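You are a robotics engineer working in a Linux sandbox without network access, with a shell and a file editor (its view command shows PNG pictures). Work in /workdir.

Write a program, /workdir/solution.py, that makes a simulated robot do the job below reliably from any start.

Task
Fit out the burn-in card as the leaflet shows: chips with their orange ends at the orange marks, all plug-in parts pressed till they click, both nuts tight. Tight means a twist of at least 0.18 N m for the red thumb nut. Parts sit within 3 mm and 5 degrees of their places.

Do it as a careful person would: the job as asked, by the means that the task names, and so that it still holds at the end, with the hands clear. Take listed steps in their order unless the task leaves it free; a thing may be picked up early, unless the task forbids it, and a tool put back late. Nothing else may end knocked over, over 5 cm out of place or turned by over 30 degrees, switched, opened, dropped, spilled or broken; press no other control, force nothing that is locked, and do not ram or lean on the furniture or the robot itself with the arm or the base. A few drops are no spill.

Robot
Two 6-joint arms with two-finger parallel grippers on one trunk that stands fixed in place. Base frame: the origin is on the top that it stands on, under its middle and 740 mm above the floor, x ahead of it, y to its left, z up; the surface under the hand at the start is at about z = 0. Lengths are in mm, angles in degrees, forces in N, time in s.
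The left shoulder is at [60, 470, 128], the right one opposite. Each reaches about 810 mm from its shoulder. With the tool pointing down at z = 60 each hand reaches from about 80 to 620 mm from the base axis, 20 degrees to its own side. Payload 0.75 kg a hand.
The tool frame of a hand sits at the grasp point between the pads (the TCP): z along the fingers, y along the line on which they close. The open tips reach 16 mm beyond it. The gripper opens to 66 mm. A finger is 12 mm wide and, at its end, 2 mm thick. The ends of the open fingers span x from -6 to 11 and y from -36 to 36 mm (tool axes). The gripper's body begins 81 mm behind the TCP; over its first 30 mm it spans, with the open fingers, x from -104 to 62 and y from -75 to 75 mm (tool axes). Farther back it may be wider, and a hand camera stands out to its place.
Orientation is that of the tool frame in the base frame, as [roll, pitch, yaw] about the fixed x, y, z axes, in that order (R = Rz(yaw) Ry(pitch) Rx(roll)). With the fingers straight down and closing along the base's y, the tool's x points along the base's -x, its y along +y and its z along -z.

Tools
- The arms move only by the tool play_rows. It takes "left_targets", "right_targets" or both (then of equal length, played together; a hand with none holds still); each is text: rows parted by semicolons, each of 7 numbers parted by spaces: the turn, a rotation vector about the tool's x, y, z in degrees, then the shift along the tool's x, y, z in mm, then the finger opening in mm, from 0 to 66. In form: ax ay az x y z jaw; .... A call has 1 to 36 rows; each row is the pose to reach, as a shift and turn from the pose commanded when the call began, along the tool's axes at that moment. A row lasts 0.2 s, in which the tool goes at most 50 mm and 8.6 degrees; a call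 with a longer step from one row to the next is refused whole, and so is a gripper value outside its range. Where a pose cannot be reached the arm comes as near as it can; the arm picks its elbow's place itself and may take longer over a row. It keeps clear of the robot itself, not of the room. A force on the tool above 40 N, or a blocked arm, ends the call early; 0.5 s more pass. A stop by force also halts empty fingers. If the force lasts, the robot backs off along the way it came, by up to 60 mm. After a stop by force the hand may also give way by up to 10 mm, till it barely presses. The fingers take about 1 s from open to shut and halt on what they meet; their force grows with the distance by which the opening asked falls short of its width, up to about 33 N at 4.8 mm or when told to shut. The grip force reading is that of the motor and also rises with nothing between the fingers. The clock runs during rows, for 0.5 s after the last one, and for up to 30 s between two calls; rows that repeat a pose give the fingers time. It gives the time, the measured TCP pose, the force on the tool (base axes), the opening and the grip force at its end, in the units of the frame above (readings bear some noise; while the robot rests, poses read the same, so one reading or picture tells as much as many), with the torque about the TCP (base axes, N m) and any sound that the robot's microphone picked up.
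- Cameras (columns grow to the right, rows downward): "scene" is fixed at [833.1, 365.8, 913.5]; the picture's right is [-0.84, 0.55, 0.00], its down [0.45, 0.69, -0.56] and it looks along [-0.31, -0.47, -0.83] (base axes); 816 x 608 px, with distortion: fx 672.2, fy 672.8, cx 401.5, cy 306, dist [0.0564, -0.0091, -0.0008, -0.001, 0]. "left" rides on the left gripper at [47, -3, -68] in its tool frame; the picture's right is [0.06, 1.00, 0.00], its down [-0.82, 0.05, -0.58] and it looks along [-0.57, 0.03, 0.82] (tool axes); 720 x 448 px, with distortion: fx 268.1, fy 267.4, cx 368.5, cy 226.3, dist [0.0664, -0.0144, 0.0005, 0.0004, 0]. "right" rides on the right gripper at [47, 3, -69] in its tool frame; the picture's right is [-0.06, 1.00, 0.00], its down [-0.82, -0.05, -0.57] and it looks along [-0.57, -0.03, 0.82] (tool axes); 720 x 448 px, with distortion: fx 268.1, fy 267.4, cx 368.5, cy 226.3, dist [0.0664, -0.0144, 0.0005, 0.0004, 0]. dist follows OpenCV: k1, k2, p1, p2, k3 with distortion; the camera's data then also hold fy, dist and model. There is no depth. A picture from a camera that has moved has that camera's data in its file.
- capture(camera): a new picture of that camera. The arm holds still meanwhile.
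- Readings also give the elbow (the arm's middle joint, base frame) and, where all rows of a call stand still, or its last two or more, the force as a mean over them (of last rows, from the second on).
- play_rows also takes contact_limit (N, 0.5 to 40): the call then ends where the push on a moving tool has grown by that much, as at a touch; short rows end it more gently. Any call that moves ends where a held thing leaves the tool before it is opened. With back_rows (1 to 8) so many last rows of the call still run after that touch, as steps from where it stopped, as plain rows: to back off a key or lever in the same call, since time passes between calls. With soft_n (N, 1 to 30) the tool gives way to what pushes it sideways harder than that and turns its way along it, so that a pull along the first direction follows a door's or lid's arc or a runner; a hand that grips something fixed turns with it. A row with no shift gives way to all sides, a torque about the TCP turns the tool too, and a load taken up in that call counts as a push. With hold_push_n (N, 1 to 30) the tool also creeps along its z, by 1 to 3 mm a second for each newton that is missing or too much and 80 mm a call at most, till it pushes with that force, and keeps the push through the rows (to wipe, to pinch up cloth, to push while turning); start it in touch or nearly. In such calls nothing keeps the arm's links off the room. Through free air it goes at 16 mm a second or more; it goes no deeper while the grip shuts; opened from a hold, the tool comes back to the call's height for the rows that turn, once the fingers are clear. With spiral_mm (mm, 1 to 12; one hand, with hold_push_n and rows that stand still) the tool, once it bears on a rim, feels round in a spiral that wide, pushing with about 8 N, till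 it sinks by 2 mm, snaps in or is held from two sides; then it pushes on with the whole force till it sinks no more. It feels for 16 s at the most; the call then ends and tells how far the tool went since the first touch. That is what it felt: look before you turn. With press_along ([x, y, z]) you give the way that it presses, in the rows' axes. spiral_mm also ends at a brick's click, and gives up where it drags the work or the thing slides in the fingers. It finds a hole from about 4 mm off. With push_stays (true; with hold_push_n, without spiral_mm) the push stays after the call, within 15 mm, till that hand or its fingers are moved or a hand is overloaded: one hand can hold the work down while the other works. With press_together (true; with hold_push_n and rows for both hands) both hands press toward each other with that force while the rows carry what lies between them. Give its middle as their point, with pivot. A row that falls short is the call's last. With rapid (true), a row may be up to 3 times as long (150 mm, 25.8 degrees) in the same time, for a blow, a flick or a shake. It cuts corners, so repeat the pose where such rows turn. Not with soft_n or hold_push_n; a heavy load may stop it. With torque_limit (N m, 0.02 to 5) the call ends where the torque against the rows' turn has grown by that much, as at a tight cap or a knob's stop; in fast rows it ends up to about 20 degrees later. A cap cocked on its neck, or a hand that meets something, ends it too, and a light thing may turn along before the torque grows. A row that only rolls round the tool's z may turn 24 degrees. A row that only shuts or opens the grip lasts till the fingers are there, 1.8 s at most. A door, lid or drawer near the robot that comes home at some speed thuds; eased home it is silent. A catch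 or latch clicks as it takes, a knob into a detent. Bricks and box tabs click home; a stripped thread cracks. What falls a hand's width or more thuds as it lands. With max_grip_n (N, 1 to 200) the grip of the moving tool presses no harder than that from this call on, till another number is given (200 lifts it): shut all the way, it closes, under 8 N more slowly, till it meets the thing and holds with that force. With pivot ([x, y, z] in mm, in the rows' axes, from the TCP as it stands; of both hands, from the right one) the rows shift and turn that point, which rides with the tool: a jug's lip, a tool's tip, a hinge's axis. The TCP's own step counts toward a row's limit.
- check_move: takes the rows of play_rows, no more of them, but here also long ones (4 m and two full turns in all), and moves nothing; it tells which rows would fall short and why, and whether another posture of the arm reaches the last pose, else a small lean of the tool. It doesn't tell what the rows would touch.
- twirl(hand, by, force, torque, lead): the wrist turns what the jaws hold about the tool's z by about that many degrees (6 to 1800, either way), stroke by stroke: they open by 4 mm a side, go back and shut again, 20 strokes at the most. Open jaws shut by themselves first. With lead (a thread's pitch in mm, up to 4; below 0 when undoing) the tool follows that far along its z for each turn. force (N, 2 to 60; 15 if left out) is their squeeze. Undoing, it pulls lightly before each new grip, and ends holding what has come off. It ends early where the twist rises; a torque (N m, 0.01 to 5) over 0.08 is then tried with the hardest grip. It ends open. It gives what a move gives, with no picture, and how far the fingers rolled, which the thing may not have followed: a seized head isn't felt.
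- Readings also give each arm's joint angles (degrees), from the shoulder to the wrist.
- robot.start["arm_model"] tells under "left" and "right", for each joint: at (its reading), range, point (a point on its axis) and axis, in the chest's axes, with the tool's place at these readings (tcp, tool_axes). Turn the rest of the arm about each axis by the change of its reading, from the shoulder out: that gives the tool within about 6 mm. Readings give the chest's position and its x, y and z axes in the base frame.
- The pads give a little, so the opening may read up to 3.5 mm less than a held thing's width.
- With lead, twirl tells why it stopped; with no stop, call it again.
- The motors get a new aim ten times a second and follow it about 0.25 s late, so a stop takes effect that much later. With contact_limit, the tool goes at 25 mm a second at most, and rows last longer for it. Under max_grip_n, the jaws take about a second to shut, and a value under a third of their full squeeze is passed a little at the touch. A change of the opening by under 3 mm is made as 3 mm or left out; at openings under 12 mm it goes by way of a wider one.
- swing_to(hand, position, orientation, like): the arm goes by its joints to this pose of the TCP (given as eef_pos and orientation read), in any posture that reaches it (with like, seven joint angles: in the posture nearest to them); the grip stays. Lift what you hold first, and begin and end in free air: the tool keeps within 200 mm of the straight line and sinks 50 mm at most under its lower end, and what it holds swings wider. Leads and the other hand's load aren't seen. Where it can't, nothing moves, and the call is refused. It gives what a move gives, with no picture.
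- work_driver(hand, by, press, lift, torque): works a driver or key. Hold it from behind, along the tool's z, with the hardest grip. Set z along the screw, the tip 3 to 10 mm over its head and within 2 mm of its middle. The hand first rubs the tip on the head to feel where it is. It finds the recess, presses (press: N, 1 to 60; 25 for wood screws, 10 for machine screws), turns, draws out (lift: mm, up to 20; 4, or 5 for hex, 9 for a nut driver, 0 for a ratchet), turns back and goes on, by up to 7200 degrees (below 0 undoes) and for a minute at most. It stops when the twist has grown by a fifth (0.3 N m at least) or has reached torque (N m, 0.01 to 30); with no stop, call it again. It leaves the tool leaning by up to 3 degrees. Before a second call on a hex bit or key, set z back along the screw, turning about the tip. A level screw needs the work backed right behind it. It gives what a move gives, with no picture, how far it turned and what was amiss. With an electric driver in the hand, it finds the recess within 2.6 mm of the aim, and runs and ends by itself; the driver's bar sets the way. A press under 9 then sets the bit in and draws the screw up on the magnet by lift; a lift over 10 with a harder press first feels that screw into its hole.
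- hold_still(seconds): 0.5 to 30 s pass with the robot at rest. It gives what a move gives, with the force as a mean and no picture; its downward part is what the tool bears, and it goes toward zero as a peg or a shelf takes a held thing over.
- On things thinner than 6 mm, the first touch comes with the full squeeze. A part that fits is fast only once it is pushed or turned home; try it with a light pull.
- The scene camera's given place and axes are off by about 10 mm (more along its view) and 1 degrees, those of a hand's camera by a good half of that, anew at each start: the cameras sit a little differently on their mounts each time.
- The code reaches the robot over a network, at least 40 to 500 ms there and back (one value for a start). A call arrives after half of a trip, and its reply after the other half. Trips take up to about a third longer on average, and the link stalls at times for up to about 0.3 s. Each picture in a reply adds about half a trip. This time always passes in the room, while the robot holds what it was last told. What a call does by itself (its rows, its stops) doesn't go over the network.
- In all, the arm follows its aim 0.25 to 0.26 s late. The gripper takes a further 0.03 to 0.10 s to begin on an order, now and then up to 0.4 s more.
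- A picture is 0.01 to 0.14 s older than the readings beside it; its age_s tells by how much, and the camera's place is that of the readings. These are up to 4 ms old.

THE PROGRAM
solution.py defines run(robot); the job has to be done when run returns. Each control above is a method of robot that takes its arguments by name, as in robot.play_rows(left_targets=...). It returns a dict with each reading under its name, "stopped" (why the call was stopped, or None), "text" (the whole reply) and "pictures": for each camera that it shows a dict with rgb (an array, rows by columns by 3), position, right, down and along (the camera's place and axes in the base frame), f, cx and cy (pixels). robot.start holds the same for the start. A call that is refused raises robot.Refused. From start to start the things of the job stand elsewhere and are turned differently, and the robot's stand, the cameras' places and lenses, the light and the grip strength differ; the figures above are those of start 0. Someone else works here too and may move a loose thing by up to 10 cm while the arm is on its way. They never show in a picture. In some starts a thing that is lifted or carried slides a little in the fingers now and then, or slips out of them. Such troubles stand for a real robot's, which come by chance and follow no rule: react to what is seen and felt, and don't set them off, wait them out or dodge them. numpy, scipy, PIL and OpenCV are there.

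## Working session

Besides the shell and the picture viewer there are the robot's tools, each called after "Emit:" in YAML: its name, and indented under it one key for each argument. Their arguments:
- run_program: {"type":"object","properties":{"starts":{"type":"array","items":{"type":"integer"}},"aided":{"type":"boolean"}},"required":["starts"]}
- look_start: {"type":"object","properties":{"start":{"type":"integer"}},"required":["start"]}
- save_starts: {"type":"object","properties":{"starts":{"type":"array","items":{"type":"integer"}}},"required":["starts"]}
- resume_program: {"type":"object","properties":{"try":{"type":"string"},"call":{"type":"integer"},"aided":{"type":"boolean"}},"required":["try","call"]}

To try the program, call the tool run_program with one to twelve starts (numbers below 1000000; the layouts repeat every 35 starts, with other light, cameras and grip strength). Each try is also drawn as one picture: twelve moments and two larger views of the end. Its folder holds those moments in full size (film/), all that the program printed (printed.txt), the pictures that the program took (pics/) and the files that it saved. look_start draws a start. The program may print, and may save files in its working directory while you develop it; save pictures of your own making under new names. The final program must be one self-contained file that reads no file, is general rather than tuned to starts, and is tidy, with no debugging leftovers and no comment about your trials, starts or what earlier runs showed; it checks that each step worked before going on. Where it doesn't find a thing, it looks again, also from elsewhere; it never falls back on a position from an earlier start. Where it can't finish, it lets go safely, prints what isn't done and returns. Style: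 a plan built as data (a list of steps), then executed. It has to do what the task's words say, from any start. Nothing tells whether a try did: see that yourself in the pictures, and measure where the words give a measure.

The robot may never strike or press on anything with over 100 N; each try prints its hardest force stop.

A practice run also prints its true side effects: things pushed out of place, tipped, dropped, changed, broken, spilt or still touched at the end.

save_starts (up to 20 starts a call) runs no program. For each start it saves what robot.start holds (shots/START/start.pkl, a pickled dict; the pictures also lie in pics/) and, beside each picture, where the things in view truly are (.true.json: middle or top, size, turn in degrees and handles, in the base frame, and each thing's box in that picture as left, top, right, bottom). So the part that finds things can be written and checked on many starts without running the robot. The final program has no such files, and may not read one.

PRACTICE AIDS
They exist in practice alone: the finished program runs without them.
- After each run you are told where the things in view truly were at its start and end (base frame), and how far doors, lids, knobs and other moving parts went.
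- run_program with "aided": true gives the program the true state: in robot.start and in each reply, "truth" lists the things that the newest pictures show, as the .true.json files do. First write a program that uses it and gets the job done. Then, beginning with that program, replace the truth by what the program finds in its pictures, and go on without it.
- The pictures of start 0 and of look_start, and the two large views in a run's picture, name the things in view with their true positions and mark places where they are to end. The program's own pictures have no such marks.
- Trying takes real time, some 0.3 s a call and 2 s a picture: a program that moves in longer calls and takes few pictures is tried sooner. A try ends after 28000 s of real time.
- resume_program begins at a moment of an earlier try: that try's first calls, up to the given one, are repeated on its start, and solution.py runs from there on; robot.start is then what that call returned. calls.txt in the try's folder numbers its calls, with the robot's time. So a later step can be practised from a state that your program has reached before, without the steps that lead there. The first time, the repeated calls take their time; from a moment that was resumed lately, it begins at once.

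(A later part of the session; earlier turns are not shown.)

Emit:
run_program:
  starts: [0,19,4]
  aided: true

```text
start 0: the program ran to its end; ended at 1531 s after 868 calls; force stops 6, the hardest at 42 N; side effects: none; picture: runs/012_start0/film.png
truly, at the start (base frame, mm): burn-in card middle [475.0, -170.0, 46.0], turned 90.0 degrees; heat sink middle [517.0, -514.0, 22.0], turned -102.0 degrees; heat sink middle [612.0, -567.0, 22.0], turned -171.0 degrees; heat sink middle [643.0, -434.0, 25.0], turned 76.0 degrees; heat sink middle [496.0, -366.0, 22.0], turned -97.0 degrees; clamp bar middle [380.0, 140.0, 21.0], turned 90.0 degrees; chip carrier middle [430.0, -514.0, 16.0], turned 126.0 degrees; chip carrier middle [608.0, -504.0, 16.0], turned 175.0 degrees; chip carrier middle [558.0, -456.0, 16.0], turned -65.0 degrees; chip carrier middle [590.0, -375.0, 16.0], turned -26.0 degrees; yellow load module middle [410.0, -445.0, 22.0], turned 90.0 degrees; red load module middle [376.0, -506.0, 17.0], turned -20.0 degrees; white load module middle [288.0, -483.0, 9.0], turned -158.0 degrees; blue load module middle [290.0, -403.0, 9.0], turned 105.0 degrees; orange fuse holder middle [451.0, 219.0, 15.0], turned 166.0 degrees; orange fuse holder middle [435.0, 119.0, 15.0], turned -63.0 degrees
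truly, at the end (base frame, mm): burn-in card middle [475.0, -170.0, 46.0], turned 90.0 degrees; heat sink middle [401.0, -167.0, 46.0], turned -90.0 degrees; heat sink middle [420.0, -96.0, 48.0], turned -90.0 degrees; heat sink middle [436.0, -208.0, 42.0], turned -90.0 degrees; heat sink middle [420.0, -246.0, 48.0], turned -89.0 degrees; clamp bar middle [420.0, -171.0, 74.0], turned 90.0 degrees; chip carrier middle [608.0, -504.0, 16.0], turned 175.0 degrees; chip carrier middle [420.0, -145.0, 34.0], turned 90.0 degrees; yellow load module middle [410.0, -445.0, 22.0], turned 90.0 degrees; red load module middle [376.0, -506.0, 17.0], turned -36.0 degrees; white load module middle [288.0, -483.0, 9.0], turned -158.0 degrees; blue load module middle [290.0, -403.0, 9.0], turned 105.0 degrees; orange fuse holder middle [451.0, 219.0, 15.0], turned 166.0 degrees; orange fuse holder middle [435.0, 119.0, 15.0], turned -63.0 degrees; black shorting plug middle [621.0, 158.0, 15.0], turned 152.0 degrees; black shorting plug middle [616.0, 212.0, 15.0], turned 145.0 degrees
90 U1 the right arm was stopped: stopped in row 5 (right hand): the force on
131 U1 the right arm was stopped: stopped in row 5 (right hand): the force on
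170 U1 the chip does not line up with its place
268 U2 the right arm was stopped: stopped in row 3 (right hand): the force on
310 U2 the right arm was stopped: stopped in row 3 (right hand): the force on
355 U2 the right arm was stopped: stopped in row 5 (right hand): the force on
397 U2 the right arm was stopped: stopped in row 3 (right hand): the force on
507  of U1 the heat sink does not sit right
533  of U1 the heat sink does not sit right
606  of U3 the heat sink does not sit right
633  of U3 the heat sink does not sit right
656  of U3 the heat sink does not sit right
663  of U3 a part is not where it was
703  of U4 the heat sink does not sit right
718  of U4 a part is not where it was
733  of U4 the heat sink is not to be found
742  of U4 the heat sink is not to be found
761  studs the fingers met something beside the clamp bar
831  studs the clamp bar does not sit right
850  studs the clamp bar is not where it was
867  studs the clamp bar is not to be found
FAILED ['U2', 'the top of U3', 'the top of U4', 'the studs'] calls 868 sim 1530 real 1786 cpu 72

start 19: the program ran to its end; ended at 2823 s after 1806 calls; force stops 10, the hardest at 44 N; side effects: w burn load blue is still touched; picture: runs/012_start19/film.png
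truly, at the start (base frame, mm): burn-in card middle [425.0, -20.0, 46.0], turned 90.0 degrees; heat sink middle [338.0, -475.0, 21.0], turned 162.0 degrees; heat sink middle [600.0, -452.0, 21.0], turned 65.0 degrees; heat sink middle [410.0, -360.0, 22.0], turned -87.0 degrees; heat sink middle [472.0, -201.0, 24.0], turned 152.0 degrees; clamp bar middle [330.0, 290.0, 21.0], turned 90.0 degrees; chip carrier middle [498.0, -359.0, 16.0], turned 92.0 degrees; chip carrier middle [557.0, -354.0, 16.0], turned -55.0 degrees; chip carrier middle [439.0, -437.0, 16.0], turned -173.0 degrees; chip carrier middle [560.0, -254.0, 16.0], turned 42.0 degrees; yellow load module middle [264.0, -335.0, 9.0], turned -138.0 degrees; red load module middle [359.0, -378.0, 17.0], turned -38.0 degrees; white load module middle [351.0, -305.0, 17.0], turned -102.0 degrees; blue load module middle [198.0, -294.0, 9.0], turned 89.0 degrees; orange fuse holder middle [603.0, 469.0, 7.0], turned -159.0 degrees; orange fuse holder middle [381.0, 219.0, 15.0], turned -9.0 degrees
truly, at the end (base frame, mm): burn-in card middle [419.0, -27.0, 46.0], turned 88.0 degrees; heat sink middle [365.0, 0.0, 48.0], turned -92.0 degrees; heat sink middle [367.0, 49.0, 48.0], turned 89.0 degrees; heat sink middle [364.0, -51.0, 48.0], turned -92.0 degrees; heat sink middle [362.0, -101.0, 48.0], turned -91.0 degrees; clamp bar middle [365.0, -25.0, 67.0], turned -92.0 degrees; yellow load module middle [425.0, -103.0, 39.0], turned -92.0 degrees; red load module middle [421.0, -241.0, 22.0], turned -1.0 degrees; white load module middle [476.0, -241.0, 22.0], turned 179.0 degrees; blue load module middle [291.0, -586.0, 293.0], turned -22.0 degrees; orange fuse holder middle [603.0, 469.0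, 7.0], turned -159.0 degrees; orange fuse holder middle [381.0, 219.0, 15.0], turned -9.0 degrees; black shorting plug middle [519.0, 306.0, 15.0], turned -38.0 degrees; black shorting plug middle [478.0, 358.0, 15.0], turned 140.0 degrees; grey relay middle [383.0, 364.0, 19.0], turned 89.0 degrees; red thumb nut middle [361.0, -144.0, 87.0], turned 33.0 degrees
91 U1 the right arm was stopped: stopped in row 4 (right hand): the force on
185 U2 the right arm was stopped: stopped in row 5 (right hand): the force on
256 U3 the right arm was stopped: stopped in row 3 (right hand): the force on
354  of U1 the heat sink does not sit right
359  of U1 a part is not where it was
393  of U1 the heat sink does not line up with its place
439  of U1 the heat sink does not line up with its place
491  of U2 the heat sink does not sit right
518  of U2 the fingers met something beside the heat sink
589  of U3 the heat sink does not sit right
624  of U3 the heat sink does not sit right
688  of U4 the heat sink does not line up with its place
733  of U4 the heat sink does not line up with its place
786  of U4 the heat sink does not sit right
869  studs the clamp bar does not sit right
924 S1 a part is not where it was
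958 S1 the thumb nut does not line up with its place
989 S1 the fingers met something beside the thumb nut
1061 R1 something lies where the yellow load module was to be set down
1157 R2 the right arm was stopped: stopped in row 4 (right hand): the force on
1240 R2 the right arm was stopped: stopped in row 5 (right hand): the force on
1307 R2 the right arm was stopped: stopped in row 4 (right hand): the force on
1345 R2 the right arm was stopped: stopped in row 2 (right hand): the force on
1411 R3 the white load module does not line up with its place
1453 R3 the right arm was stopped: stopped in row 4 (right hand): the force on
1497 R3 the right arm was stopped: stopped in row 3 (right hand): the force on
1515 R3 the left arm did not get where it was sent
1599 R4 the right arm was stopped: stopped in row 4 (right hand): the force on
1640 R4 the blue load module does not line up with its place
1763 R4 the blue load module does not click into R4
1805 R4 the blue load module does not line up with its place
FAILED ['the top of U1', 'R2', 'R3', 'R4'] calls 1806 sim 2823 real 3697 cpu 118

start 4: the program ran to its end; ended at 587 s after 418 calls; force stops 7, the hardest at 41 N; side effects: w burn chip3 is still touched; picture: runs/012_start4/film.png
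truly, at the start (base frame, mm): burn-in card middle [475.0, -70.0, 46.0], turned 90.0 degrees; heat sink middle [460.0, -523.0, 21.0], turned -166.0 degrees; heat sink middle [376.0, -495.0, 24.0], turned -2.0 degrees; heat sink middle [658.0, -380.0, 22.0], turned -59.0 degrees; heat sink middle [578.0, -278.0, 22.0], turned 44.0 degrees; clamp bar middle [380.0, 240.0, 21.0], turned 90.0 degrees; chip carrier middle [573.0, -457.0, 16.0], turned -28.0 degrees; chip carrier middle [580.0, -407.0, 16.0], turned 90.0 degrees; chip carrier middle [440.0, -323.0, 16.0], turned 65.0 degrees; chip carrier middle [495.0, -402.0, 16.0], turned 140.0 degrees; yellow load module middle [397.0, -372.0, 17.0], turned -87.0 degrees; red load module middle [329.0, -284.0, 9.0], turned -85.0 degrees; white load module middle [203.0, -354.0, 9.0], turned 67.0 degrees; blue load module middle [410.0, -405.0, 22.0], turned 90.0 degrees; orange fuse holder middle [449.0, 228.0, 15.0], turned -114.0 degrees; orange fuse holder middle [473.0, 363.0, 15.0], turned -85.0 degrees
truly, at the end (base frame, mm): burn-in card middle [475.0, -70.0, 46.0], turned 90.0 degrees; heat sink middle [460.0, -523.0, 21.0], turned -166.0 degrees; heat sink middle [376.0, -495.0, 24.0], turned -2.0 degrees; heat sink middle [658.0, -380.0, 22.0], turned -59.0 degrees; heat sink middle [578.0, -278.0, 22.0], turned 44.0 degrees; clamp bar middle [380.0, 240.0, 21.0], turned 90.0 degrees; chip carrier middle [573.0, -457.0, 16.0], turned -28.0 degrees; chip carrier middle [580.0, -407.0, 16.0], turned 90.0 degrees; chip carrier middle [420.0, -95.0, 32.0], turned 90.0 degrees; chip carrier middle [289.0, -582.0, 303.0], turned 67.0 degrees; yellow load module middle [397.0, -372.0, 17.0], turned -84.0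 degrees; red load module middle [329.0, -284.0, 9.0], turned -85.0 degrees; white load module middle [203.0, -354.0, 9.0], turned 67.0 degrees; blue load module middle [410.0, -405.0, 22.0], turned 90.0 degrees; orange fuse holder middle [449.0, 228.0, 15.0], turned -114.0 degrees; orange fuse holder middle [473.0, 363.0, 15.0], turned -85.0 degrees
92 U1 the right arm was stopped: stopped in row 5 (right hand): the force on
111 U1 a part is not where it was
141 U1 the right arm was stopped: stopped in row 5 (right hand): the force on
184 U1 the right arm was stopped: stopped in row 5 (right hand): the force on
224 U2 the right arm was stopped: stopped in row 3 (right hand): the force on
268 U2 the right arm was stopped: stopped in row 5 (right hand): the force on
336 U3 the right arm was stopped: stopped in row 5 (right hand): the force on
382 U3 the right arm was stopped: stopped in row 5 (right hand): the force on
386 U3 there is nowhere to set the chip down
390 U3 there is nowhere to set the chip down
394 U4 there is nowhere to set the chip down
397 U4 there is nowhere to set the chip down
400 U4 there is nowhere to set the chip down
403 U4 there is nowhere to set the chip down
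406  of U1 there is nowhere to set the chip down
409  of U1 there is nowhere to set the chip down
412  of U1 there is nowhere to set the chip down
415  of U1 there is nowhere to set the chip down
FAILED ['U1', 'U3', 'U4', 'the top of U1'] calls 418 sim 586 real 771 cpu 36
```

```bash
cd /workdir; sed -n '5,75p' runs/012_start4/trace.txt | cut -c1-210
```

```text
65 139s == chip at U1
69 144s move chip [ 426.  -346.7   13.4] z [0.  0.1 1. ] right w34 [0. 0. 0.] 5>0 c0.5 final
78 157s   hold [ 0.9  0.1 -0.8 -0.1 -0.7  0. ] [ 1.   0.1 -1.1 -0.  -1.4 -0.1] [(37, 71), (38, 71)]
78 157s   card [0.3 0.  0.4 0.2 0.  0. ] 121 139
78 157s   line error=[  2.5  -0.7 -16.7  -0.5  -0.1  -0.2]
80 159s   hold [ 0.9  0.1 -0.8 -0.3 -0.6 -0. ] [ 0.9  0.1 -0.9 -0.3 -0.7 -0.1] [(39, 71), (42, 71)]
80 159s   card [ 0.1  0.1 -0.   0.1 -0.1  0. ] 106 127
80 159s   line error=[-1.1 -0.8 -0.2  0.2 -0.2 -0.1]
86 167s   touch left=5.7 rim=5.2 error=[ 0.7  0.5  5.7 -0.2  0.4 -0.2]
87 169s   press force=8 strayed=[-0.7 -1.4 -3.8] read=[ 0.7 -0.5 11.7] left=[ 0.  -0.9  1.9] heard=
88 170s   press force=14 strayed=[-0.6 -1.2 -4. ] read=[ 1.5  1.2 24.4] left=[ 0.1 -0.7  1.7] heard=
89 172s   press force=19 strayed=[-0.6 -1.2 -4. ] read=[ 2.9  2.1 30. ] left=[ 0.1 -0.8  1.8] heard=
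90 173s   press force=23 strayed=[-0.6 -1.2 -4. ] read=[-2.2 -2.7 31.3] left=[ 0.1 -0.7  1.7] heard=
91 175s   press force=27 strayed=[-0.6 -1.2 -4.1] read=[ 4.5  3.5 37.9] left=[ 0.1 -0.7  1.6] heard=
92 176s TEXT play_rows ['stopped in row 5 (right hand): the force on the tool passed its limit at 40 N (the readings are from after the stop); the commanded pose is now the measured one']
92 176s STOP play_rows stopped in row 5 (right hand): the force on the tool passed its limit at 40 N (the readings are from after the stop); the commanded pose is now the measured one
92 176s MISHAP the right arm was stopped: stopped in row 5 (right hand): the force on the tool passed its limit at 40 N (the readings are from after the stop); the commanded pose is now the measured one
92 176s == recover
96 180s   hold [ 1.1  0.  -1.1 -0.4  0.3 -0. ] [ 1.1  0.  -1.2 -0.5  0.7  0.1] [(46, 71), (47, 71)]
100 185s   hold [ 0.7  0.4 -0.  -0.1 -1.  -0.2] [ 0.7  0.4 -0.1  0.1 -2.5 -0.4] [(39, 71), (42, 71)]
104 191s   down error=[ 1.3  1.7 -2.   0.2  0.2  0.1] left=2.0
107 195s == chip at U1
109 197s move chip [ 320.6 -137.5    6. ] z [-0. -0.  1.] right w34 [0. 0. 0.] 0>0 c0.6 final
111 199s MISHAP a part is not where it was
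111 199s == recover
114 203s == chip at U1
116 206s move chip [ 320.3 -140.2    6. ] z [0. 0. 1.] right w34 [0. 0. 0.] 0>0 c0.6 final
127 221s   hold [ 0.8  0.  -1.  -0.4 -0.6  0.2] [ 0.8  0.  -1.  -0.5 -0.7  0.2] [(52, 71), (52, 71)]
127 221s   card [0.4 0.1 0.2 0.1 0.  0. ] 123 140
127 221s   line error=[  0.2  -0.3 -17.3  -0.4  -0.1   0.1]
129 223s   hold [ 0.9  0.  -1.3 -0.6 -0.5  0.1] [ 0.9  0.  -1.4 -0.6 -0.6  0.1] [(52, 71), (53, 71)]
129 223s   card [ 0.3 -0.1  0.1  0.1 -0.   0. ] 99 123
129 223s   line error=[ 0.7  0.   1.1 -0.2 -0.1 -0.2]
135 231s   touch left=4.6 rim=5.2 error=[ 0.5 -0.1  4.6  0.1  0.3 -0. ]
136 233s   press force=8 strayed=[-0.1 -0.1  0. ] read=[-0.3 -0.9 13.4] left=[ 0.4 -0.2  4.6] heard=
137 234s   press force=14 strayed=[-1.2 -0.7 -2.5] read=[-2.  -2.5 18. ] left=[-0.7 -0.8  2.1] heard=
138 236s   press force=19 strayed=[-1.2 -0.6 -2.5] read=[ 1.1  0.9 28.9] left=[-0.8 -0.7  2.1] heard=
139 238s   press force=23 strayed=[-1.2 -0.7 -2.5] read=[ 2.8  2.1 31.9] left=[-0.7 -0.8  2.1] heard=
140 239s   press force=27 strayed=[-1.2 -0.7 -2.5] read=[ 0.7  0.1 36.3] left=[-0.7 -0.8  2.1] heard=
141 241s TEXT play_rows ['stopped in row 5 (right hand): the force on the tool passed its limit at 40 N (the readings are from after the stop); the commanded pose is now the measured one']
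141 241s STOP play_rows stopped in row 5 (right hand): the force on the tool passed its limit at 40 N (the readings are from after the stop); the commanded pose is now the measured one
141 241s MISHAP the right arm was stopped: stopped in row 5 (right hand): the force on the tool passed its limit at 40 N (the readings are from after the stop); the commanded pose is now the measured one
141 241s == recover
145 245s   hold [ 0.7 -0.  -0.8 -0.3 -0.8  0.1] [ 0.7 -0.1 -0.9 -0.4 -1.   0. ] [(50, 71), (51, 71)]
149 249s   hold [ 0.3  0.3 -0.2  0.1  0.3 -0.1] [ 0.3  0.3 -0.2  0.1  0.4 -0.2] [(42, 71), (40, 71)]
152 254s   down error=[-0.6  0.7 -2.2 -0.   0.2 -0.6] left=1.8
155 258s == chip at U1
157 260s move chip [ 319.3 -139.     6. ] z [ 0. -0.  1.] right w34 [0. 0. 0.] 0>0 c0.6 final
167 273s   hold [ 0.7  0.3 -0.6  0.4 -0.9  0.1] [ 0.8 -0.  -1.2 -0.1  3.1 -0.1] [(48, 71), (46, 71)]
167 273s   card [ 0.4  0.1 -0.   0.1  0.1  0. ] 118 135
167 273s   line error=[  0.2   0.  -16.1  -0.8   0.5   0.1]
169 275s   hold [ 1.  -0.  -1.4 -0.5 -0.7 -0.2] [ 1.   0.  -1.5 -0.5 -0.9 -0.2] [(53, 71), (53, 71)]
169 275s   card [ 0.3 -0.  -0.   0.1 -0.1  0. ] 96 119
169 275s   line error=[-0.9  0.1  1.8  0.2 -1.  -0.3]
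172 278s   hold [ 1.  -0.  -1.4 -0.6 -0.9 -0.1] [ 1.  -0.  -1.4 -0.6 -1.1 -0.2] [(52, 71), (53, 71)]
172 278s   card [ 0.4  0.  -0.1  0.1 -0.   0. ] 102 124
172 278s   line error=[-1.  -0.7  0.  -0.1  0.1 -0.1]
178 286s   touch left=5.5 rim=5.2 error=[ 0.9  0.4  5.5  0.3 -0.1 -0. ]
179 288s   press force=8 strayed=[ 0.  -0.1 -0.2] read=[ 2.6  1.8 17.1] left=[0.9 0.3 5.3] heard=
180 290s   press force=14 strayed=[ 0.  -0.1 -0.3] read=[ 4.   2.4 22.6] left=[1.  0.2 5.2] heard=
181 291s   press force=19 strayed=[ 0.  -0.1 -0.3] read=[-3.7 -3.9 24.3] left=[1.  0.2 5.2] heard=
182 293s   press force=23 strayed=[ 0.  -0.2 -0.3] read=[-1.4 -3.6 27.1] left=[1.  0.1 5.2] heard=
183 294s   press force=27 strayed=[ 0.  -0.2 -0.3] read=[-0.4 -1.4 34.3] left=[1.  0.1 5.2] heard=
184 296s TEXT play_rows ['stopped in row 5 (right hand): the force on the tool passed its limit at 40 N (the readings are from after the stop); the commanded pose is now the measured one']
184 296s STOP play_rows stopped in row 5 (right hand): the force on the tool passed its limit at 40 N (the readings are from after the stop); the commanded pose is now the measured one
184 296s MISHAP the right arm was stopped: stopped in row 5 (right hand): the force on the tool passed its limit at 40 N (the readings are from after the stop); the commanded pose is now the measured one
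184 296s == recover
188 300s   hold [ 0.7  0.3 -0.4  0.2 -0.9  0. ] [ 0.7 -0.  -1.1 -0.2  3.8  0.2] [(41, 71), (45, 71)]
192 304s   hold [ 0.4  0.3 -0.2  0.2  0.4 -0.2] [ 0.7  0.  -1.3 -0.5  0.3 -0.1] [(40, 71), (43, 71)]
196 310s   down error=[-0.7 -0.6 -2.3 -0.6  0.5 -0.5] left=1.8
199 314s == chip at U2
```

```bash
cd /workdir; for r in 012_start4 012_start0 012_start19; do echo $r; grep -E "== (chip|yell|red|whi|blue)|touch|press|snap|MISHAP" runs/$r/trace.txt | awk '/press force/{p=$0; next} {if(p) print p; p=""; print}' | sed -E 's/strayed=\[[^]]*\]//; s/the right arm was stopped.*/STOP/' | cut -c1-120 | grep -v "rim=0 \|of U" | head -${N:-34} | tail -n +$([ $r = 012_start4 ] && echo 13 || echo 1); done
```

```text
012_start4
183 294s   press force=27  read=[-0.4 -1.4 34.3] left=[1.  0.1 5.2] heard=
184 296s MISHAP STOP
199 314s == chip at U2
218 339s   touch left=3.7 rim=5.2 error=[ 0.9  0.   3.7  0.1 -0.5  0.1]
223 346s   press force=27  read=[ 5.4  5.2 36.8] left=[-0.  -0.1  0.6] heard=
224 347s MISHAP STOP
239 367s == chip at U2
263 397s   touch left=6.0 rim=5.2 error=[-0.3 -0.2  6.  -0.1  0.5 -0.2]
267 403s   press force=23  read=[-13.9 -10.5  33.6] left=[ 0.2 -0.4  5.7] heard=
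268 404s MISHAP STOP
282 422s == chip at U2
305 451s   touch left=4.6 rim=5.2 error=[ 0.6 -0.1  4.6 -0.1  0.1  0.4]
307 454s   press force=14  read=[-1.2 -1.3 21.1] left=[ 0.2 -0.4  4.2] heard=
308 456s TEXT play_rows ['heard: snap']
308 456s   press force=19  read=[-0.2 -2.6 26.7] left=[-0.7 -0.7  0.6] heard= snap
310 458s TEXT play_rows ['heard: snap']
311 460s == chip at U3
330 487s   touch left=4.2 rim=5.2 error=[ 0.2 -0.6  4.2 -0.7  0.5  0.1]
335 495s   press force=27  read=[ 0.   0.5 33.7] left=[ 0.1 -0.6  4.1] heard=
336 496s MISHAP STOP
351 515s == chip at U3
377 545s   touch left=7.0 rim=5.2 error=[ 0.5 -0.   7.   0.4  0.7 -0.4]
012_start0
61 137s == chip at U1
84 195s   touch left=4.0 rim=5.2 error=[-0.3  0.3  4.  -0.2  0.   0.1]
89 204s   press force=27  read=[ 3.3  0.4 33.4] left=[-0.2  0.6  2.8] heard=
90 205s MISHAP STOP
105 228s == chip at U1
126 260s   touch left=5.4 rim=5.2 error=[ 0.8  1.3  5.4  0.8 -0.1 -0.2]
130 268s   press force=23  read=[ 5.5  1.1 32.7] left=[0.2 0.4 3.2] heard=
131 270s MISHAP STOP
145 290s == chip at U1
170 323s MISHAP the chip does not line up with its place
182 342s == chip at U1
205 381s   touch left=4.2 rim=5.2 error=[ 0.2  2.   4.2  0.2 -0.3  0. ]
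208 387s   press force=19  read=[ 2.3  0.7 23.9] left=[-0.2  2.2  1.9] heard=
209 388s TEXT play_rows ['heard: snap']
209 388s   press force=23  read=[ 8.7  5.5 31.4] left=[-0.2  2.1 -0.4] heard= snap
212 393s == chip at U2
234 431s   touch left=3.6 rim=5.2 error=[-0.4  0.4  3.6  0.5  0.2  0.2]
240 442s   press force=30  read=[ 6.3  3.5 36.7] left=[-0.3  0.4  0.9] heard=
249 454s   touch left=2.4 rim=5.2 error=[ 0.5  0.5  2.4  0.1  0.2 -0.1]
255 465s   press force=30  read=[ 0.3 -0.4 34.9] left=[0.3 0.8 1.4] heard=
262 475s   touch left=4.7 rim=5.2 error=[0.1 0.4 4.7 0.3 0.3 0.1]
267 484s   press force=27  read=[ 2.8  0.9 36.5] left=[ 0.1 -0.8  0.8] heard=
268 485s MISHAP STOP
282 507s == chip at U2
304 539s   touch left=3.9 rim=5.2 error=[ 0.6  0.9  3.9 -0.1 -0.2  0.2]
309 548s   press force=27  read=[ 3.6  0.9 36.7] left=[0.  0.6 0.9] heard=
310 549s MISHAP STOP
324 571s == chip at U2
349 609s   touch left=4.0 rim=5.2 error=[ 0.2  1.2  4.   0.9 -0.2  0.1]
354 618s   press force=27  read=[ 4.7  3.  36.7] left=[-0.2  0.9  1.3] heard=
355 619s MISHAP STOP
369 641s == chip at U2
391 673s   touch left=3.2 rim=5.2 error=[0.4 0.4 3.2 0.4 0.3 0.3]
396 682s   press force=27  read=[ 3.2  1.9 39.1] left=[0.3 0.6 1.8] heard=
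012_start19
61 125s == chip at U1
85 180s   touch left=5.0 rim=5.2 error=[-0.4  0.4  5.  -0.6  0.2  0.1]
90 188s   press force=27  read=[ 4.1  2.2 35. ] left=[-0.2  0.2  3.7] heard=
91 189s MISHAP STOP
105 208s == chip at U1
128 237s   touch left=5.3 rim=5.2 error=[-0.5  0.7  5.3  0.  -0.1  0.1]
134 247s   press force=30  read=[ 6.3  4.2 38. ] left=[-0.5  0.8  4.4] heard=
145 260s   touch left=2.4 rim=5.2 error=[ 0.1 -0.5  2.4  0.2  0.5 -0. ]
148 265s   press force=19  read=[ 2.3  2.2 26.4] left=[0.  0.2 1.8] heard=
149 266s TEXT play_rows ['heard: snap']
149 266s   press force=23  read=[ 4.   3.6 28.3] left=[0.1 0.3 1.6] heard= snap
152 270s == chip at U2
180 307s   touch left=5.1 rim=5.2 error=[ 0.3  0.4  5.1 -0.4 -0.2  0. ]
184 313s   press force=23  read=[ 1.2 -0.5 33.9] left=[0.1 0.  1.6] heard=
185 315s MISHAP STOP
199 333s == chip at U2
226 367s   touch left=5.1 rim=5.2 error=[-1.  -0.1  5.1 -0.4  0.3 -0.2]
227 368s   press force=8  read=[ 4.6  6.1 11.3] left=[-0.1 -0.4  2.2] heard=
228 370s TEXT play_rows ['heard: snap']
228 370s   press force=14  read=[ 4.3  4.8 21.3] left=[ 0.1 -0.1  0.9] heard= snap
231 375s == chip at U3
250 405s   touch left=2.6 rim=5.2 error=[0.4 0.1 2.6 0.2 0.8 0.3]
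255 413s   press force=27  read=[-5.9 -9.7 34.2] left=[0.1 0.5 0.9] heard=
256 414s MISHAP STOP
270 433s == chip at U3
294 465s   touch left=3.0 rim=5.2 error=[-0.1 -0.   3.   0.4  0.4  0.1]
297 470s   press force=19  read=[ 9.1 11.6 27. ] left=[-0.2  0.4  2.5] heard=
298 471s TEXT play_rows ['heard: snap']
298 471s   press force=23  read=[-0.4 -1.5 24.5] left=[-0.   0.7  1.5] heard= snap
301 476s == chip at U4
320 503s   touch left=4.9 rim=5.2 error=[ 0.1  0.9  4.9  0.   0.5 -0.5]
322 507s   press force=14  read=[11.3 17.1 18.6] left=[ 0.9 -0.1  2. ] heard=
323 508s TEXT play_rows ['heard: snap']
323 508s   press force=19  read=[10.1 15.4 21.6] left=[1.2 0.1 1.2] heard= snap
```

```bash
cd /workdir && ls && wc -l src/*.py dev/*.py tools/*.py && ls runs | tail -20
```

```text
__pycache__
build.sh
dev
pics
runs
shots
solution.py
src
start0
tools
view
    19 src/00_head.py
    90 src/10_geom.py
    51 src/20_kin.py
   203 src/30_view.py
    48 src/40_card.py
   124 src/42_parts.py
    66 src/45_hand.py
    61 src/50_calibration.py
    52 src/55_space.py
   235 src/60_arm.py
   140 src/65_room.py
   162 src/68_finding.py
   125 src/70_planner.py
   163 src/80_bench.py
   147 src/82_looking.py
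   160 src/85_handling.py
   145 src/87_fitting.py
    88 src/90_plan.py
    33 dev/e1.py
    14 dev/e2.py
    21 dev/full.py
    81 dev/spy.py
    30 dev/survey.py
    73 tools/ba.py
    17 tools/ba2.py
    11 tools/bar.py
    35 tools/base0.py
    18 tools/base1.py
    36 tools/cal.py
    21 tools/cal2.py
    24 tools/cal3.py
    17 tools/cal8.py
     5 tools/cl.py
    23 tools/det.py
     8 tools/ed.py
    24 tools/fing.py
    45 tools/fing2.py
    26 tools/fr.py
    26 tools/geo.py
    29 tools/grip.py
    15 tools/ih.py
    55 tools/k.py
    20 tools/kin0.py
    32 tools/lab.py
    27 tools/lab2.py
    12 tools/lab3.py
    31 tools/lib.py
    16 tools/lint.py
    16 tools/ov.py
     9 tools/ov2.py
    10 tools/ov3.py
     9 tools/ov4.py
    30 tools/plan0.py
    16 tools/plan1.py
     5 tools/rec.py
    14 tools/t.py
    10 tools/t2.py
    23 tools/t3.py
     9 tools/tab.py
  3055 total
003_start5
004_start0
005_start12
005_start8
006_start8
007_start17
008_start0
009_start19
009_start4
009_start6
009_start9
010_start0
010_start19
011_start0
012_start0
012_start19
012_start4
```

```bash
cd /workdir && cat src/00_head.py src/10_geom.py src/20_kin.py src/30_view.py src/40_card.py
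```

```text
"""Fits out the burn-in card: chips, heat sinks, clamp bar, thumb nuts and plug-in parts.

The card's known shape calibrates the arms and the cameras. Parts are found by colour and
measured by fitting boxes to their edges. A planner chooses hands and grasps, and turns or
passes on a part by way of the table where one grasp will not do.

Lengths are in mm, angles in degrees, and poses are 4 x 4 matrices in the base frame.
"""
import collections
import copy
import functools
import itertools
from dataclasses import dataclass, field

import cv2
import numpy as np
from scipy.optimize import least_squares
from scipy.spatial.transform import Rotation


# ---------------------------------------------------------------- geometry

X, Y, Z = np.eye(3)
CORNERS = np.array(list(itertools.product((-.5, .5), repeat=3)))


def unit(v):
    return v / np.maximum(np.linalg.norm(v, axis=-1, keepdims=True), 1e-12)


def shift(x, y=None, z=None):
    """Pose(s) of a pure translation, from a vector or from three numbers."""
    v = np.asarray(x if y is None else (x, y, z), float)
    pose = np.zeros(v.shape[:-1] + (4, 4)) + np.eye(4)
    pose[..., :3, 3] = v
    return pose


def turn(axis, angle):
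    """Pose(s) of a turn about axis 0, 1 or 2."""
    a = np.radians(np.asarray(angle, float))
    i, j = (axis + 1) % 3, (axis + 2) % 3
    pose = np.zeros(a.shape + (4, 4)) + np.eye(4)
    pose[..., i, i] = pose[..., j, j] = np.cos(a)
    pose[..., j, i] = np.sin(a)
    pose[..., i, j] = -np.sin(a)
    return pose


def twist(v):
    """Pose(s) from a shift and a rotation vector, six numbers each."""
    v = np.asarray(v, float)
    pose = shift(v[..., :3])
    pose[..., :3, :3] = Rotation.from_rotvec(v[..., 3:], degrees=True).as_matrix()
    return pose


def untwist(pose):
    turned = Rotation.from_matrix(pose[..., :3, :3]).as_rotvec(degrees=True)
    return np.concatenate([pose[..., :3, 3], turned], -1)


def frame(x, y, z, origin=(0, 0, 0)):
    pose = shift(origin)
    pose[:3, :3] = Rotation.from_matrix(np.column_stack([x, y, z])).as_matrix()
    return pose


def inv(pose):
    out = np.zeros(pose.shape) + np.eye(4)
    out[..., :3, :3] = np.swapaxes(pose[..., :3, :3], -1, -2)
    out[..., :3, 3] = -(out[..., :3, :3] @ pose[..., :3, 3:])[..., 0]
    return out


def carry(pose, points):
    """Points moved by one pose, or by each pose of a stack."""
    points = np.asarray(points, float)
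    if pose.ndim == 2:
        return points @ pose[:3, :3].T + pose[:3, 3]
    return points @ np.swapaxes(pose[..., :3, :3], -1, -2) + pose[..., None, :3, 3]


def nudge(pose, v):
    """The pose shifted, and turned about its own origin, along the base axes."""
    out = twist(v) @ shift(-pose[:3, 3]) @ pose
    out[..., :3, 3] += pose[:3, 3]
    return out


def offset(pose, other):
    """The nudge that brings a pose to the other one."""
    v = untwist(other @ inv(pose))
    v[..., :3] = other[..., :3, 3] - pose[..., :3, 3]
    return v


def apart(pose, other):
    """Distance and angle between two poses."""
    v = offset(pose, other)
    return np.linalg.norm(v[..., :3], axis=-1), np.linalg.norm(v[..., 3:], axis=-1)


def heading(v):
    return np.degrees(np.arctan2(v[..., 1], v[..., 0]))


DOWN = turn(1, 180)


# ---------------------------------------------------------------- kinematics

JOINT_AXES = (2, 1, 1, 2, 1, 2)
LINKS = shift([(0, 0, 0), (59.55, 0, 300), (0, 0, 200), (0, 0, 100), (0, 0, 0), (0, 0, 199.75)])
JOINT_LOW = np.array([-100, -40, 19, -150, 8, -170.])
JOINT_HIGH = np.array([100, 68, 160, 150, 122, 170.])


def joint_frames(shoulder, q):
    """The frame of each joint after its turn, and last that of the tool."""
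    pose, frames = shift(shoulder), []
    for k, axis in enumerate(JOINT_AXES):
        frames.append(pose @ turn(axis, q[..., k]))
        pose = frames[-1] @ LINKS[k]
    return frames + [pose]


def forward(shoulder, q):
    return joint_frames(shoulder, q)[-1]


def inverse(shoulder, tool):
    """Joint angles (elbow up, wrist unflipped) for tool pose(s); NaN where out of reach."""
    wrist = (tool @ inv(LINKS[5]))[..., :3, 3] - shoulder
    upper, fore = np.linalg.norm(LINKS[1, :3, 3]), LINKS[2, 2, 3] + LINKS[3, 2, 3]
    crook = np.arctan2(LINKS[1, 0, 3], LINKS[1, 2, 3])
    span = np.linalg.norm(wrist, axis=-1)
    with np.errstate(invalid="ignore"):
        lift = np.arccos((upper ** 2 + span ** 2 - fore ** 2) / (2 * upper * span))
        bend = np.arccos((span ** 2 - upper ** 2 - fore ** 2) / (2 * upper * fore))
    q = [heading(wrist), np.degrees(np.arccos(wrist[..., 2] / span) - lift - crook), np.degrees(bend + crook)]
    rest = inv(turn(2, q[0]) @ turn(1, q[1] + q[2])) @ tool
    q += [heading(rest[..., :3, 2]), np.degrees(np.arccos(np.clip(rest[..., 2, 2], -1, 1))),
          np.degrees(np.arctan2(rest[..., 2, 1], -rest[..., 2, 0]))]
    return np.stack(q, -1)


def within_limits(q, margin=0.):
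    return ((q >= JOINT_LOW + margin) & (q <= JOINT_HIGH - margin)).all(-1)


def jacobian(shoulder, q):
    """The tool's nudge for one degree of each joint, as columns."""
    return offset(forward(shoulder, q), forward(shoulder, q + .01 * np.eye(6))).T / .01


def joints_near(shoulder, q, tool):
    """Refines coarse joint angles by the finer reading of the tool's pose."""
    slopes = jacobian(shoulder, q)
    return q + slopes.T @ np.linalg.solve(slopes @ slopes.T + .05 * np.eye(6), offset(forward(shoulder, q), tool))

# ---------------------------------------------------------------- pictures and edges


def ramp(value, low, high):
    return np.clip((value - low) / (high - low), 0, 1)


def colour_maps(rgb):
    """How much each pixel looks like each colour, from 0 to 100. The beige table sets the white balance."""
    logs = np.log(rgb + 8)
    u, v = logs[..., 0] - logs[..., 1], logs[..., 2] - logs[..., 1]
    table = (np.abs(u - .02) < .08) & (np.abs(v + .13) < .08) & (rgb[..., 1] > 130)
    if table.sum() > 5000:
        u, v = u - np.median(u[table]) + .02, v - np.median(v[table]) - .13
    hue, strength, light = np.degrees(np.arctan2(v, u)), np.hypot(u, v), rgb.max(2)
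    bluish = (v + .13 - u + .02) / .63  # 0 on the table, 1 on a tray
    plain = ramp(np.abs(u + v + .08), .2, .12) * ramp(bluish, .1, .2) * ramp(bluish, .8, .62)
    dark = cv2.morphologyEx(ramp(light, 90, 55) * ramp(strength, .65, .45), cv2.MORPH_CLOSE, np.ones((5, 5)))
    maps = {"red": ramp(strength, .2, .45) * ramp(np.abs(hue), 36, 24),
            "orange": ramp(strength, .35, .6) * ramp(np.abs(hue + 54), 22, 15),
            "yellow": ramp(strength, .3, .55) * ramp(np.abs(hue + 87), 19, 12),
            "blue": ramp(v, .32, .48) * ramp(v + .5 * u, .14, .24) * ramp(u, 0, -.15),
            "drab": np.maximum(dark, plain),
            "table": ramp(np.hypot(u - .02, v + .13), .11, .07) * ramp(light, 90, 120),
            "dark": ramp(light, 130, 90),
            "chip": np.maximum(ramp(bluish, .8, .5) * ramp(u, -.25, -.15), dark)}
    return {name: (100 * value).astype(np.uint8) for name, value in maps.items()}


class View:
    """A picture with its lens and the best known pose of its camera."""

    def __init__(self, picture):
        self.rgb = np.ascontiguousarray(picture["rgb"][..., :3])
        self.smooth = cv2.GaussianBlur(self.rgb.astype(np.float32), (0, 0), .7)
        self.free = np.ones(self.rgb.shape[:2], np.uint8)
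        self.pose = frame(picture["right"], picture["down"], picture["along"], picture["position"])
        self.focal = np.array([picture["f"], picture.get("fy", picture["f"])], float)
        self.centre = np.array([picture["cx"], picture["cy"]], float)
        self.dist = np.array(picture.get("dist", np.zeros(5)), float)
        self.q = self.opening = None  # of the arm that carries the camera
        self.colours = {}

    @property
    def eye(self):
        return self.pose[:3, 3]

    def project(self, points):
        """Pixels of points; those far outside the field of view stay outside the picture."""
        local = carry(inv(self.pose), points)
        plane = local[..., :2] / np.maximum(local[..., 2:], 1e-3)
        x, y = plane[..., 0], plane[..., 1]
        k1, k2, p1, p2, k3 = self.dist
        r2 = np.minimum(x * x + y * y, 3.)
        x, y = np.clip(x, -1.7, 1.7), np.clip(y, -1.7, 1.7)
        skew = np.stack([2 * p1 * x * y + p2 * (r2 + 2 * x * x), p1 * (r2 + 2 * y * y) + 2 * p2 * x * y], -1)
        bent = plane * (1 + r2 * (k1 + r2 * (k2 + r2 * k3)))[..., None] + skew
        return np.clip(bent * self.focal + self.centre, -2e4, 2e4)

    def rays(self, pixels):
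        plane = (np.asarray(pixels, float) - self.centre) / self.focal
        plane = cv2.undistortPoints(plane.reshape(-1, 1, 2), np.eye(3), self.dist).reshape(plane.shape)
        return np.concatenate([plane, np.ones(plane.shape[:-1] + (1,))], -1) @ self.pose[:3, :3].T

    def at_height(self, pixels, z):
        rays = self.rays(pixels)
        return self.eye + rays * ((z - self.eye[2]) / np.minimum(rays[..., 2:], -1e-3))

    def sample(self, pixels, image=None, nearest=False):
        image = self.smooth if image is None else image
        grid = np.asarray(pixels, np.float32)
        flat = grid.reshape(-1, grid.shape[-2] if grid.ndim > 1 else 1, 2)
        out = cv2.remap(image, flat, None, cv2.INTER_NEAREST if nearest else cv2.INTER_LINEAR)
        return out.reshape(grid.shape[:-1] + image.shape[2:])

    def shows(self, points):
        return self.sample(self.project(points), self.free, nearest=True) > 0

    def unmasked(self, pose):
        view = copy.copy(self)
        view.pose, view.free = pose, np.ones_like(self.free)
        return view

    def without(self, solids):
        """The same picture with the pixels of these solids left out."""
        view = copy.copy(self)
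        view.free = self.free.copy()
        for solid in solids:
            if carry(inv(self.pose), solid)[:, 2].min() > 5:
                cv2.fillConvexPoly(view.free, self.outline(solid), 0, shift=4)
        return view

    def likeness(self, colour):
        if not self.colours:
            self.colours.update(colour_maps(self.smooth))
        return self.colours[colour]

    def tinted(self, colour):
        """The same picture in grey, bright where it has that colour."""
        view = copy.copy(self)
        view.smooth = cv2.cvtColor(self.likeness(colour), cv2.COLOR_GRAY2RGB).astype(np.float32)
        return view

    def outline(self, points):
        """Convex outline of points, in sixteenths of a pixel."""
        return cv2.convexHull(np.round(self.project(points) * 16).astype(np.int32))


@dataclass
class Edges:
    """Points on a model's edges. Where `tint` is set, that mix of colours falls towards `outward`."""
    points: np.ndarray
    along: np.ndarray
    outward: np.ndarray
    tint: np.ndarray

    @staticmethod
    def line(start, end, outward, count, tint=(0, 0, 0), trim=.85):
        start, end = np.asarray(start, float), np.asarray(end, float)
        steps = .5 + trim * ((np.arange(count) + .5) / count - .5)
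        rows = [np.tile(np.asarray(v, float), (count, 1)) for v in (unit(end - start), outward, tint)]
        return Edges(start + steps[:, None] * (end - start), *rows)

    @staticmethod
    def join(pieces):
        return Edges(*(np.concatenate(c) for c in zip(*((e.points, e.along, e.outward, e.tint) for e in pieces))))

    def moved(self, pose):
        spin = pose[:3, :3].T
        return Edges(carry(pose, self.points), self.along @ spin, self.outward @ spin, self.tint)

    def only(self, keep):
        return Edges(self.points[keep], self.along[keep], self.outward[keep], self.tint[keep])


def seek_edges(view, edges, radius):
    """Searches across each edge point. Gives image normals, offsets in pixels, strengths and visibility."""
    pixels = view.project(edges.points)
    along = unit(view.project(edges.points + .3 * edges.along) - pixels)
    normal = along[:, ::-1] * (-1, 1)
    normal *= np.where(((view.project(edges.points + .3 * edges.outward) - pixels) * normal).sum(1) < 0, -1, 1)[:, None]
    steps = np.arange(-radius - 1, radius + 1.01, .5)
    across = pixels[:, None] + normal[:, None] * steps[:, None]
    profile = sum(view.sample(across + k * along[:, None]) for k in (-1.5, 0, 1.5)) / 3
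    free = view.sample(across, view.free, nearest=True) > 0
    fall = profile[:, :-2] - profile[:, 2:]
    response = np.where(edges.tint.any(1)[:, None], (fall * edges.tint[:, None]).sum(2), np.linalg.norm(fall, axis=2))
    before, peak, after = response[:, :-2], response[:, 1:-1], response[:, 2:]
    steps = steps[2:-2]
    score = np.where((peak >= before) & (peak >= after) & free[:, :-4] & free[:, 4:], peak, 0)
    best = np.arange(len(pixels)), (score * np.exp(-.5 * (steps / radius) ** 2)).argmax(1)
    curve = np.minimum(before[best] - 2 * peak[best] + after[best], -1e-6)
    found = steps[best[1]] + np.clip(.25 * (before[best] - after[best]) / curve, -.5, .5)
    middle = len(steps) // 2 + 2
    return normal, found, score[best], free[:, middle - 2:middle + 3].all(1)


@dataclass
class Fit:
    pose: np.ndarray
    information: np.ndarray
    hits: int
    seen: int

    @property
    def share(self):
        return self.hits / max(self.seen, 1)


def fit_edges(views, model, pose, spread, radii, least=3., prior=None):
    """Fits the pose of a model, given as model(eye) -> Edges in its own frame, to pictures.

    `spread` tells how far each of the six nudges from `prior` (the start, if left out) is likely to go.
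    """
    prior = pose if prior is None else prior
    stiffness = np.diag(1 / np.asarray(spread, float) ** 2) if np.ndim(spread) == 1 else np.linalg.inv(spread)
    information, hits, seen = np.zeros((6, 6)), 0, 0
    for radius in radii:
        rows, gaps, seen = [np.zeros((0, 6))], [np.zeros(0)], 0
        for view in views:
            edges = model(carry(inv(pose), view.eye)).moved(pose)
            edges = edges.only(view.shows(edges.points)) if len(edges.points) else edges
            if not len(edges.points):
                continue
            normal, found, strength, visible = seek_edges(view, edges, radius)
            good = visible & (strength > least)
            points = edges.points[good]
            slope = view.project(points[:, None] + .05 * np.eye(3)) - view.project(points)[:, None]
            slope = (slope * normal[good][:, None]).sum(2) / .05
            rows.append(np.hstack([slope, np.radians(np.cross(points - pose[:3, 3], slope))]))
            gaps.append(found[good])
            seen += visible.sum()
        rows, gaps = np.vstack(rows), np.concatenate(gaps)
        strayed, step, noise = offset(prior, pose), np.zeros(6), max(.5, radius / 4)
        for _ in range(5):
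            weights = 1 / (noise ** 2 + (gaps - rows @ step) ** 2)
            information = rows.T @ (rows * weights[:, None])
            step = np.linalg.solve(information + stiffness, rows.T @ (weights * gaps) - stiffness @ strayed)
        pose = nudge(pose, step)
        hits = int((np.abs(gaps - rows @ step) < .8).sum())
    return Fit(pose, information, hits, int(seen))


# ---------------------------------------------------------------- the card

BOARD_Z = 21.8
BOARD_SIZE = (185., 264.5)
CARD_SIZE = (190., 270., BOARD_Z)
STUD_TOP = 91.8
STUDS = {"S1": (-55., -118.), "S2": (-55., 118.)}
CHANNELS = (-75., -25., 25., 75.)
# Sockets by name: middle (x, y), outer size (x, y) and height, in the card's frame.
SOCKETS = {
    **{f"U{k + 1}": (-55., y, 42., 34., 5.7) for k, y in enumerate(CHANNELS)},
    **{f"R{k + 1}": (8., y, 36., 26., 8.6) for k, y in enumerate(CHANNELS)},
    "F1": (64., -100., 21., 32., 8.6), "F2": (64., -58., 21., 32., 8.6),
    "J1": (64., -8., 32., 21., 8.6), "J2": (64., 34., 32., 21., 8.6),
    "K1": (64., 94., 30., 38., 8.6),
}
WHITE, BLACK, ORANGE, GREEN = (.5, 0, .5), (0, -1, 0), (1, -.5, -.5), (-1, 1, 0)


def rectangle(x, y, z, length, width, counts, tint):
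    """The four sides of a level rectangle, each as (outward, middle, edges)."""
    for outward, count in zip((X, -X, Y, -Y), counts):
        middle = np.array([x, y, z]) + outward * (length / 2, width / 2, 0)
        half = np.cross(Z, outward) * (length / 2, width / 2, 0)
        yield outward, middle, Edges.line(middle - half, middle + half, outward, count, tint)


def card_outline():
    """All edges of the card, and for each point on which side of its wall the eye has to be (0: any)."""
    pieces = []
    for name, (x, y, length, width, height) in SOCKETS.items():
        black = name.startswith("U")
        top = rectangle(x, y, BOARD_Z + height, length, width, [4] * 4, BLACK if black else WHITE)
        pieces += [(e, -1 if black else 0) for _, _, e in top]
        if black:
            pieces += [(e, 1) for _, _, e in rectangle(x, y, BOARD_Z, length, width, [4] * 4, BLACK)]
            pieces += [(e, 0) for _, _, e in rectangle(-30.3, y, BOARD_Z, 5.5, 30.5, [3, 0, 1, 1], ORANGE)]
    pieces += [(e, 0) for _, _, e in rectangle(0, 0, BOARD_Z, *BOARD_SIZE, [24, 24, 18, 18], GREEN)]
    return Edges.join([e for e, _ in pieces]), np.concatenate([np.full(len(e.points), s) for e, s in pieces])


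CARD_EDGES, CARD_EDGE_SIDES = card_outline()


def card_edges(eye):
    return CARD_EDGES.only(CARD_EDGE_SIDES * ((eye - CARD_EDGES.points) * CARD_EDGES.outward).sum(1) >= 0)
```

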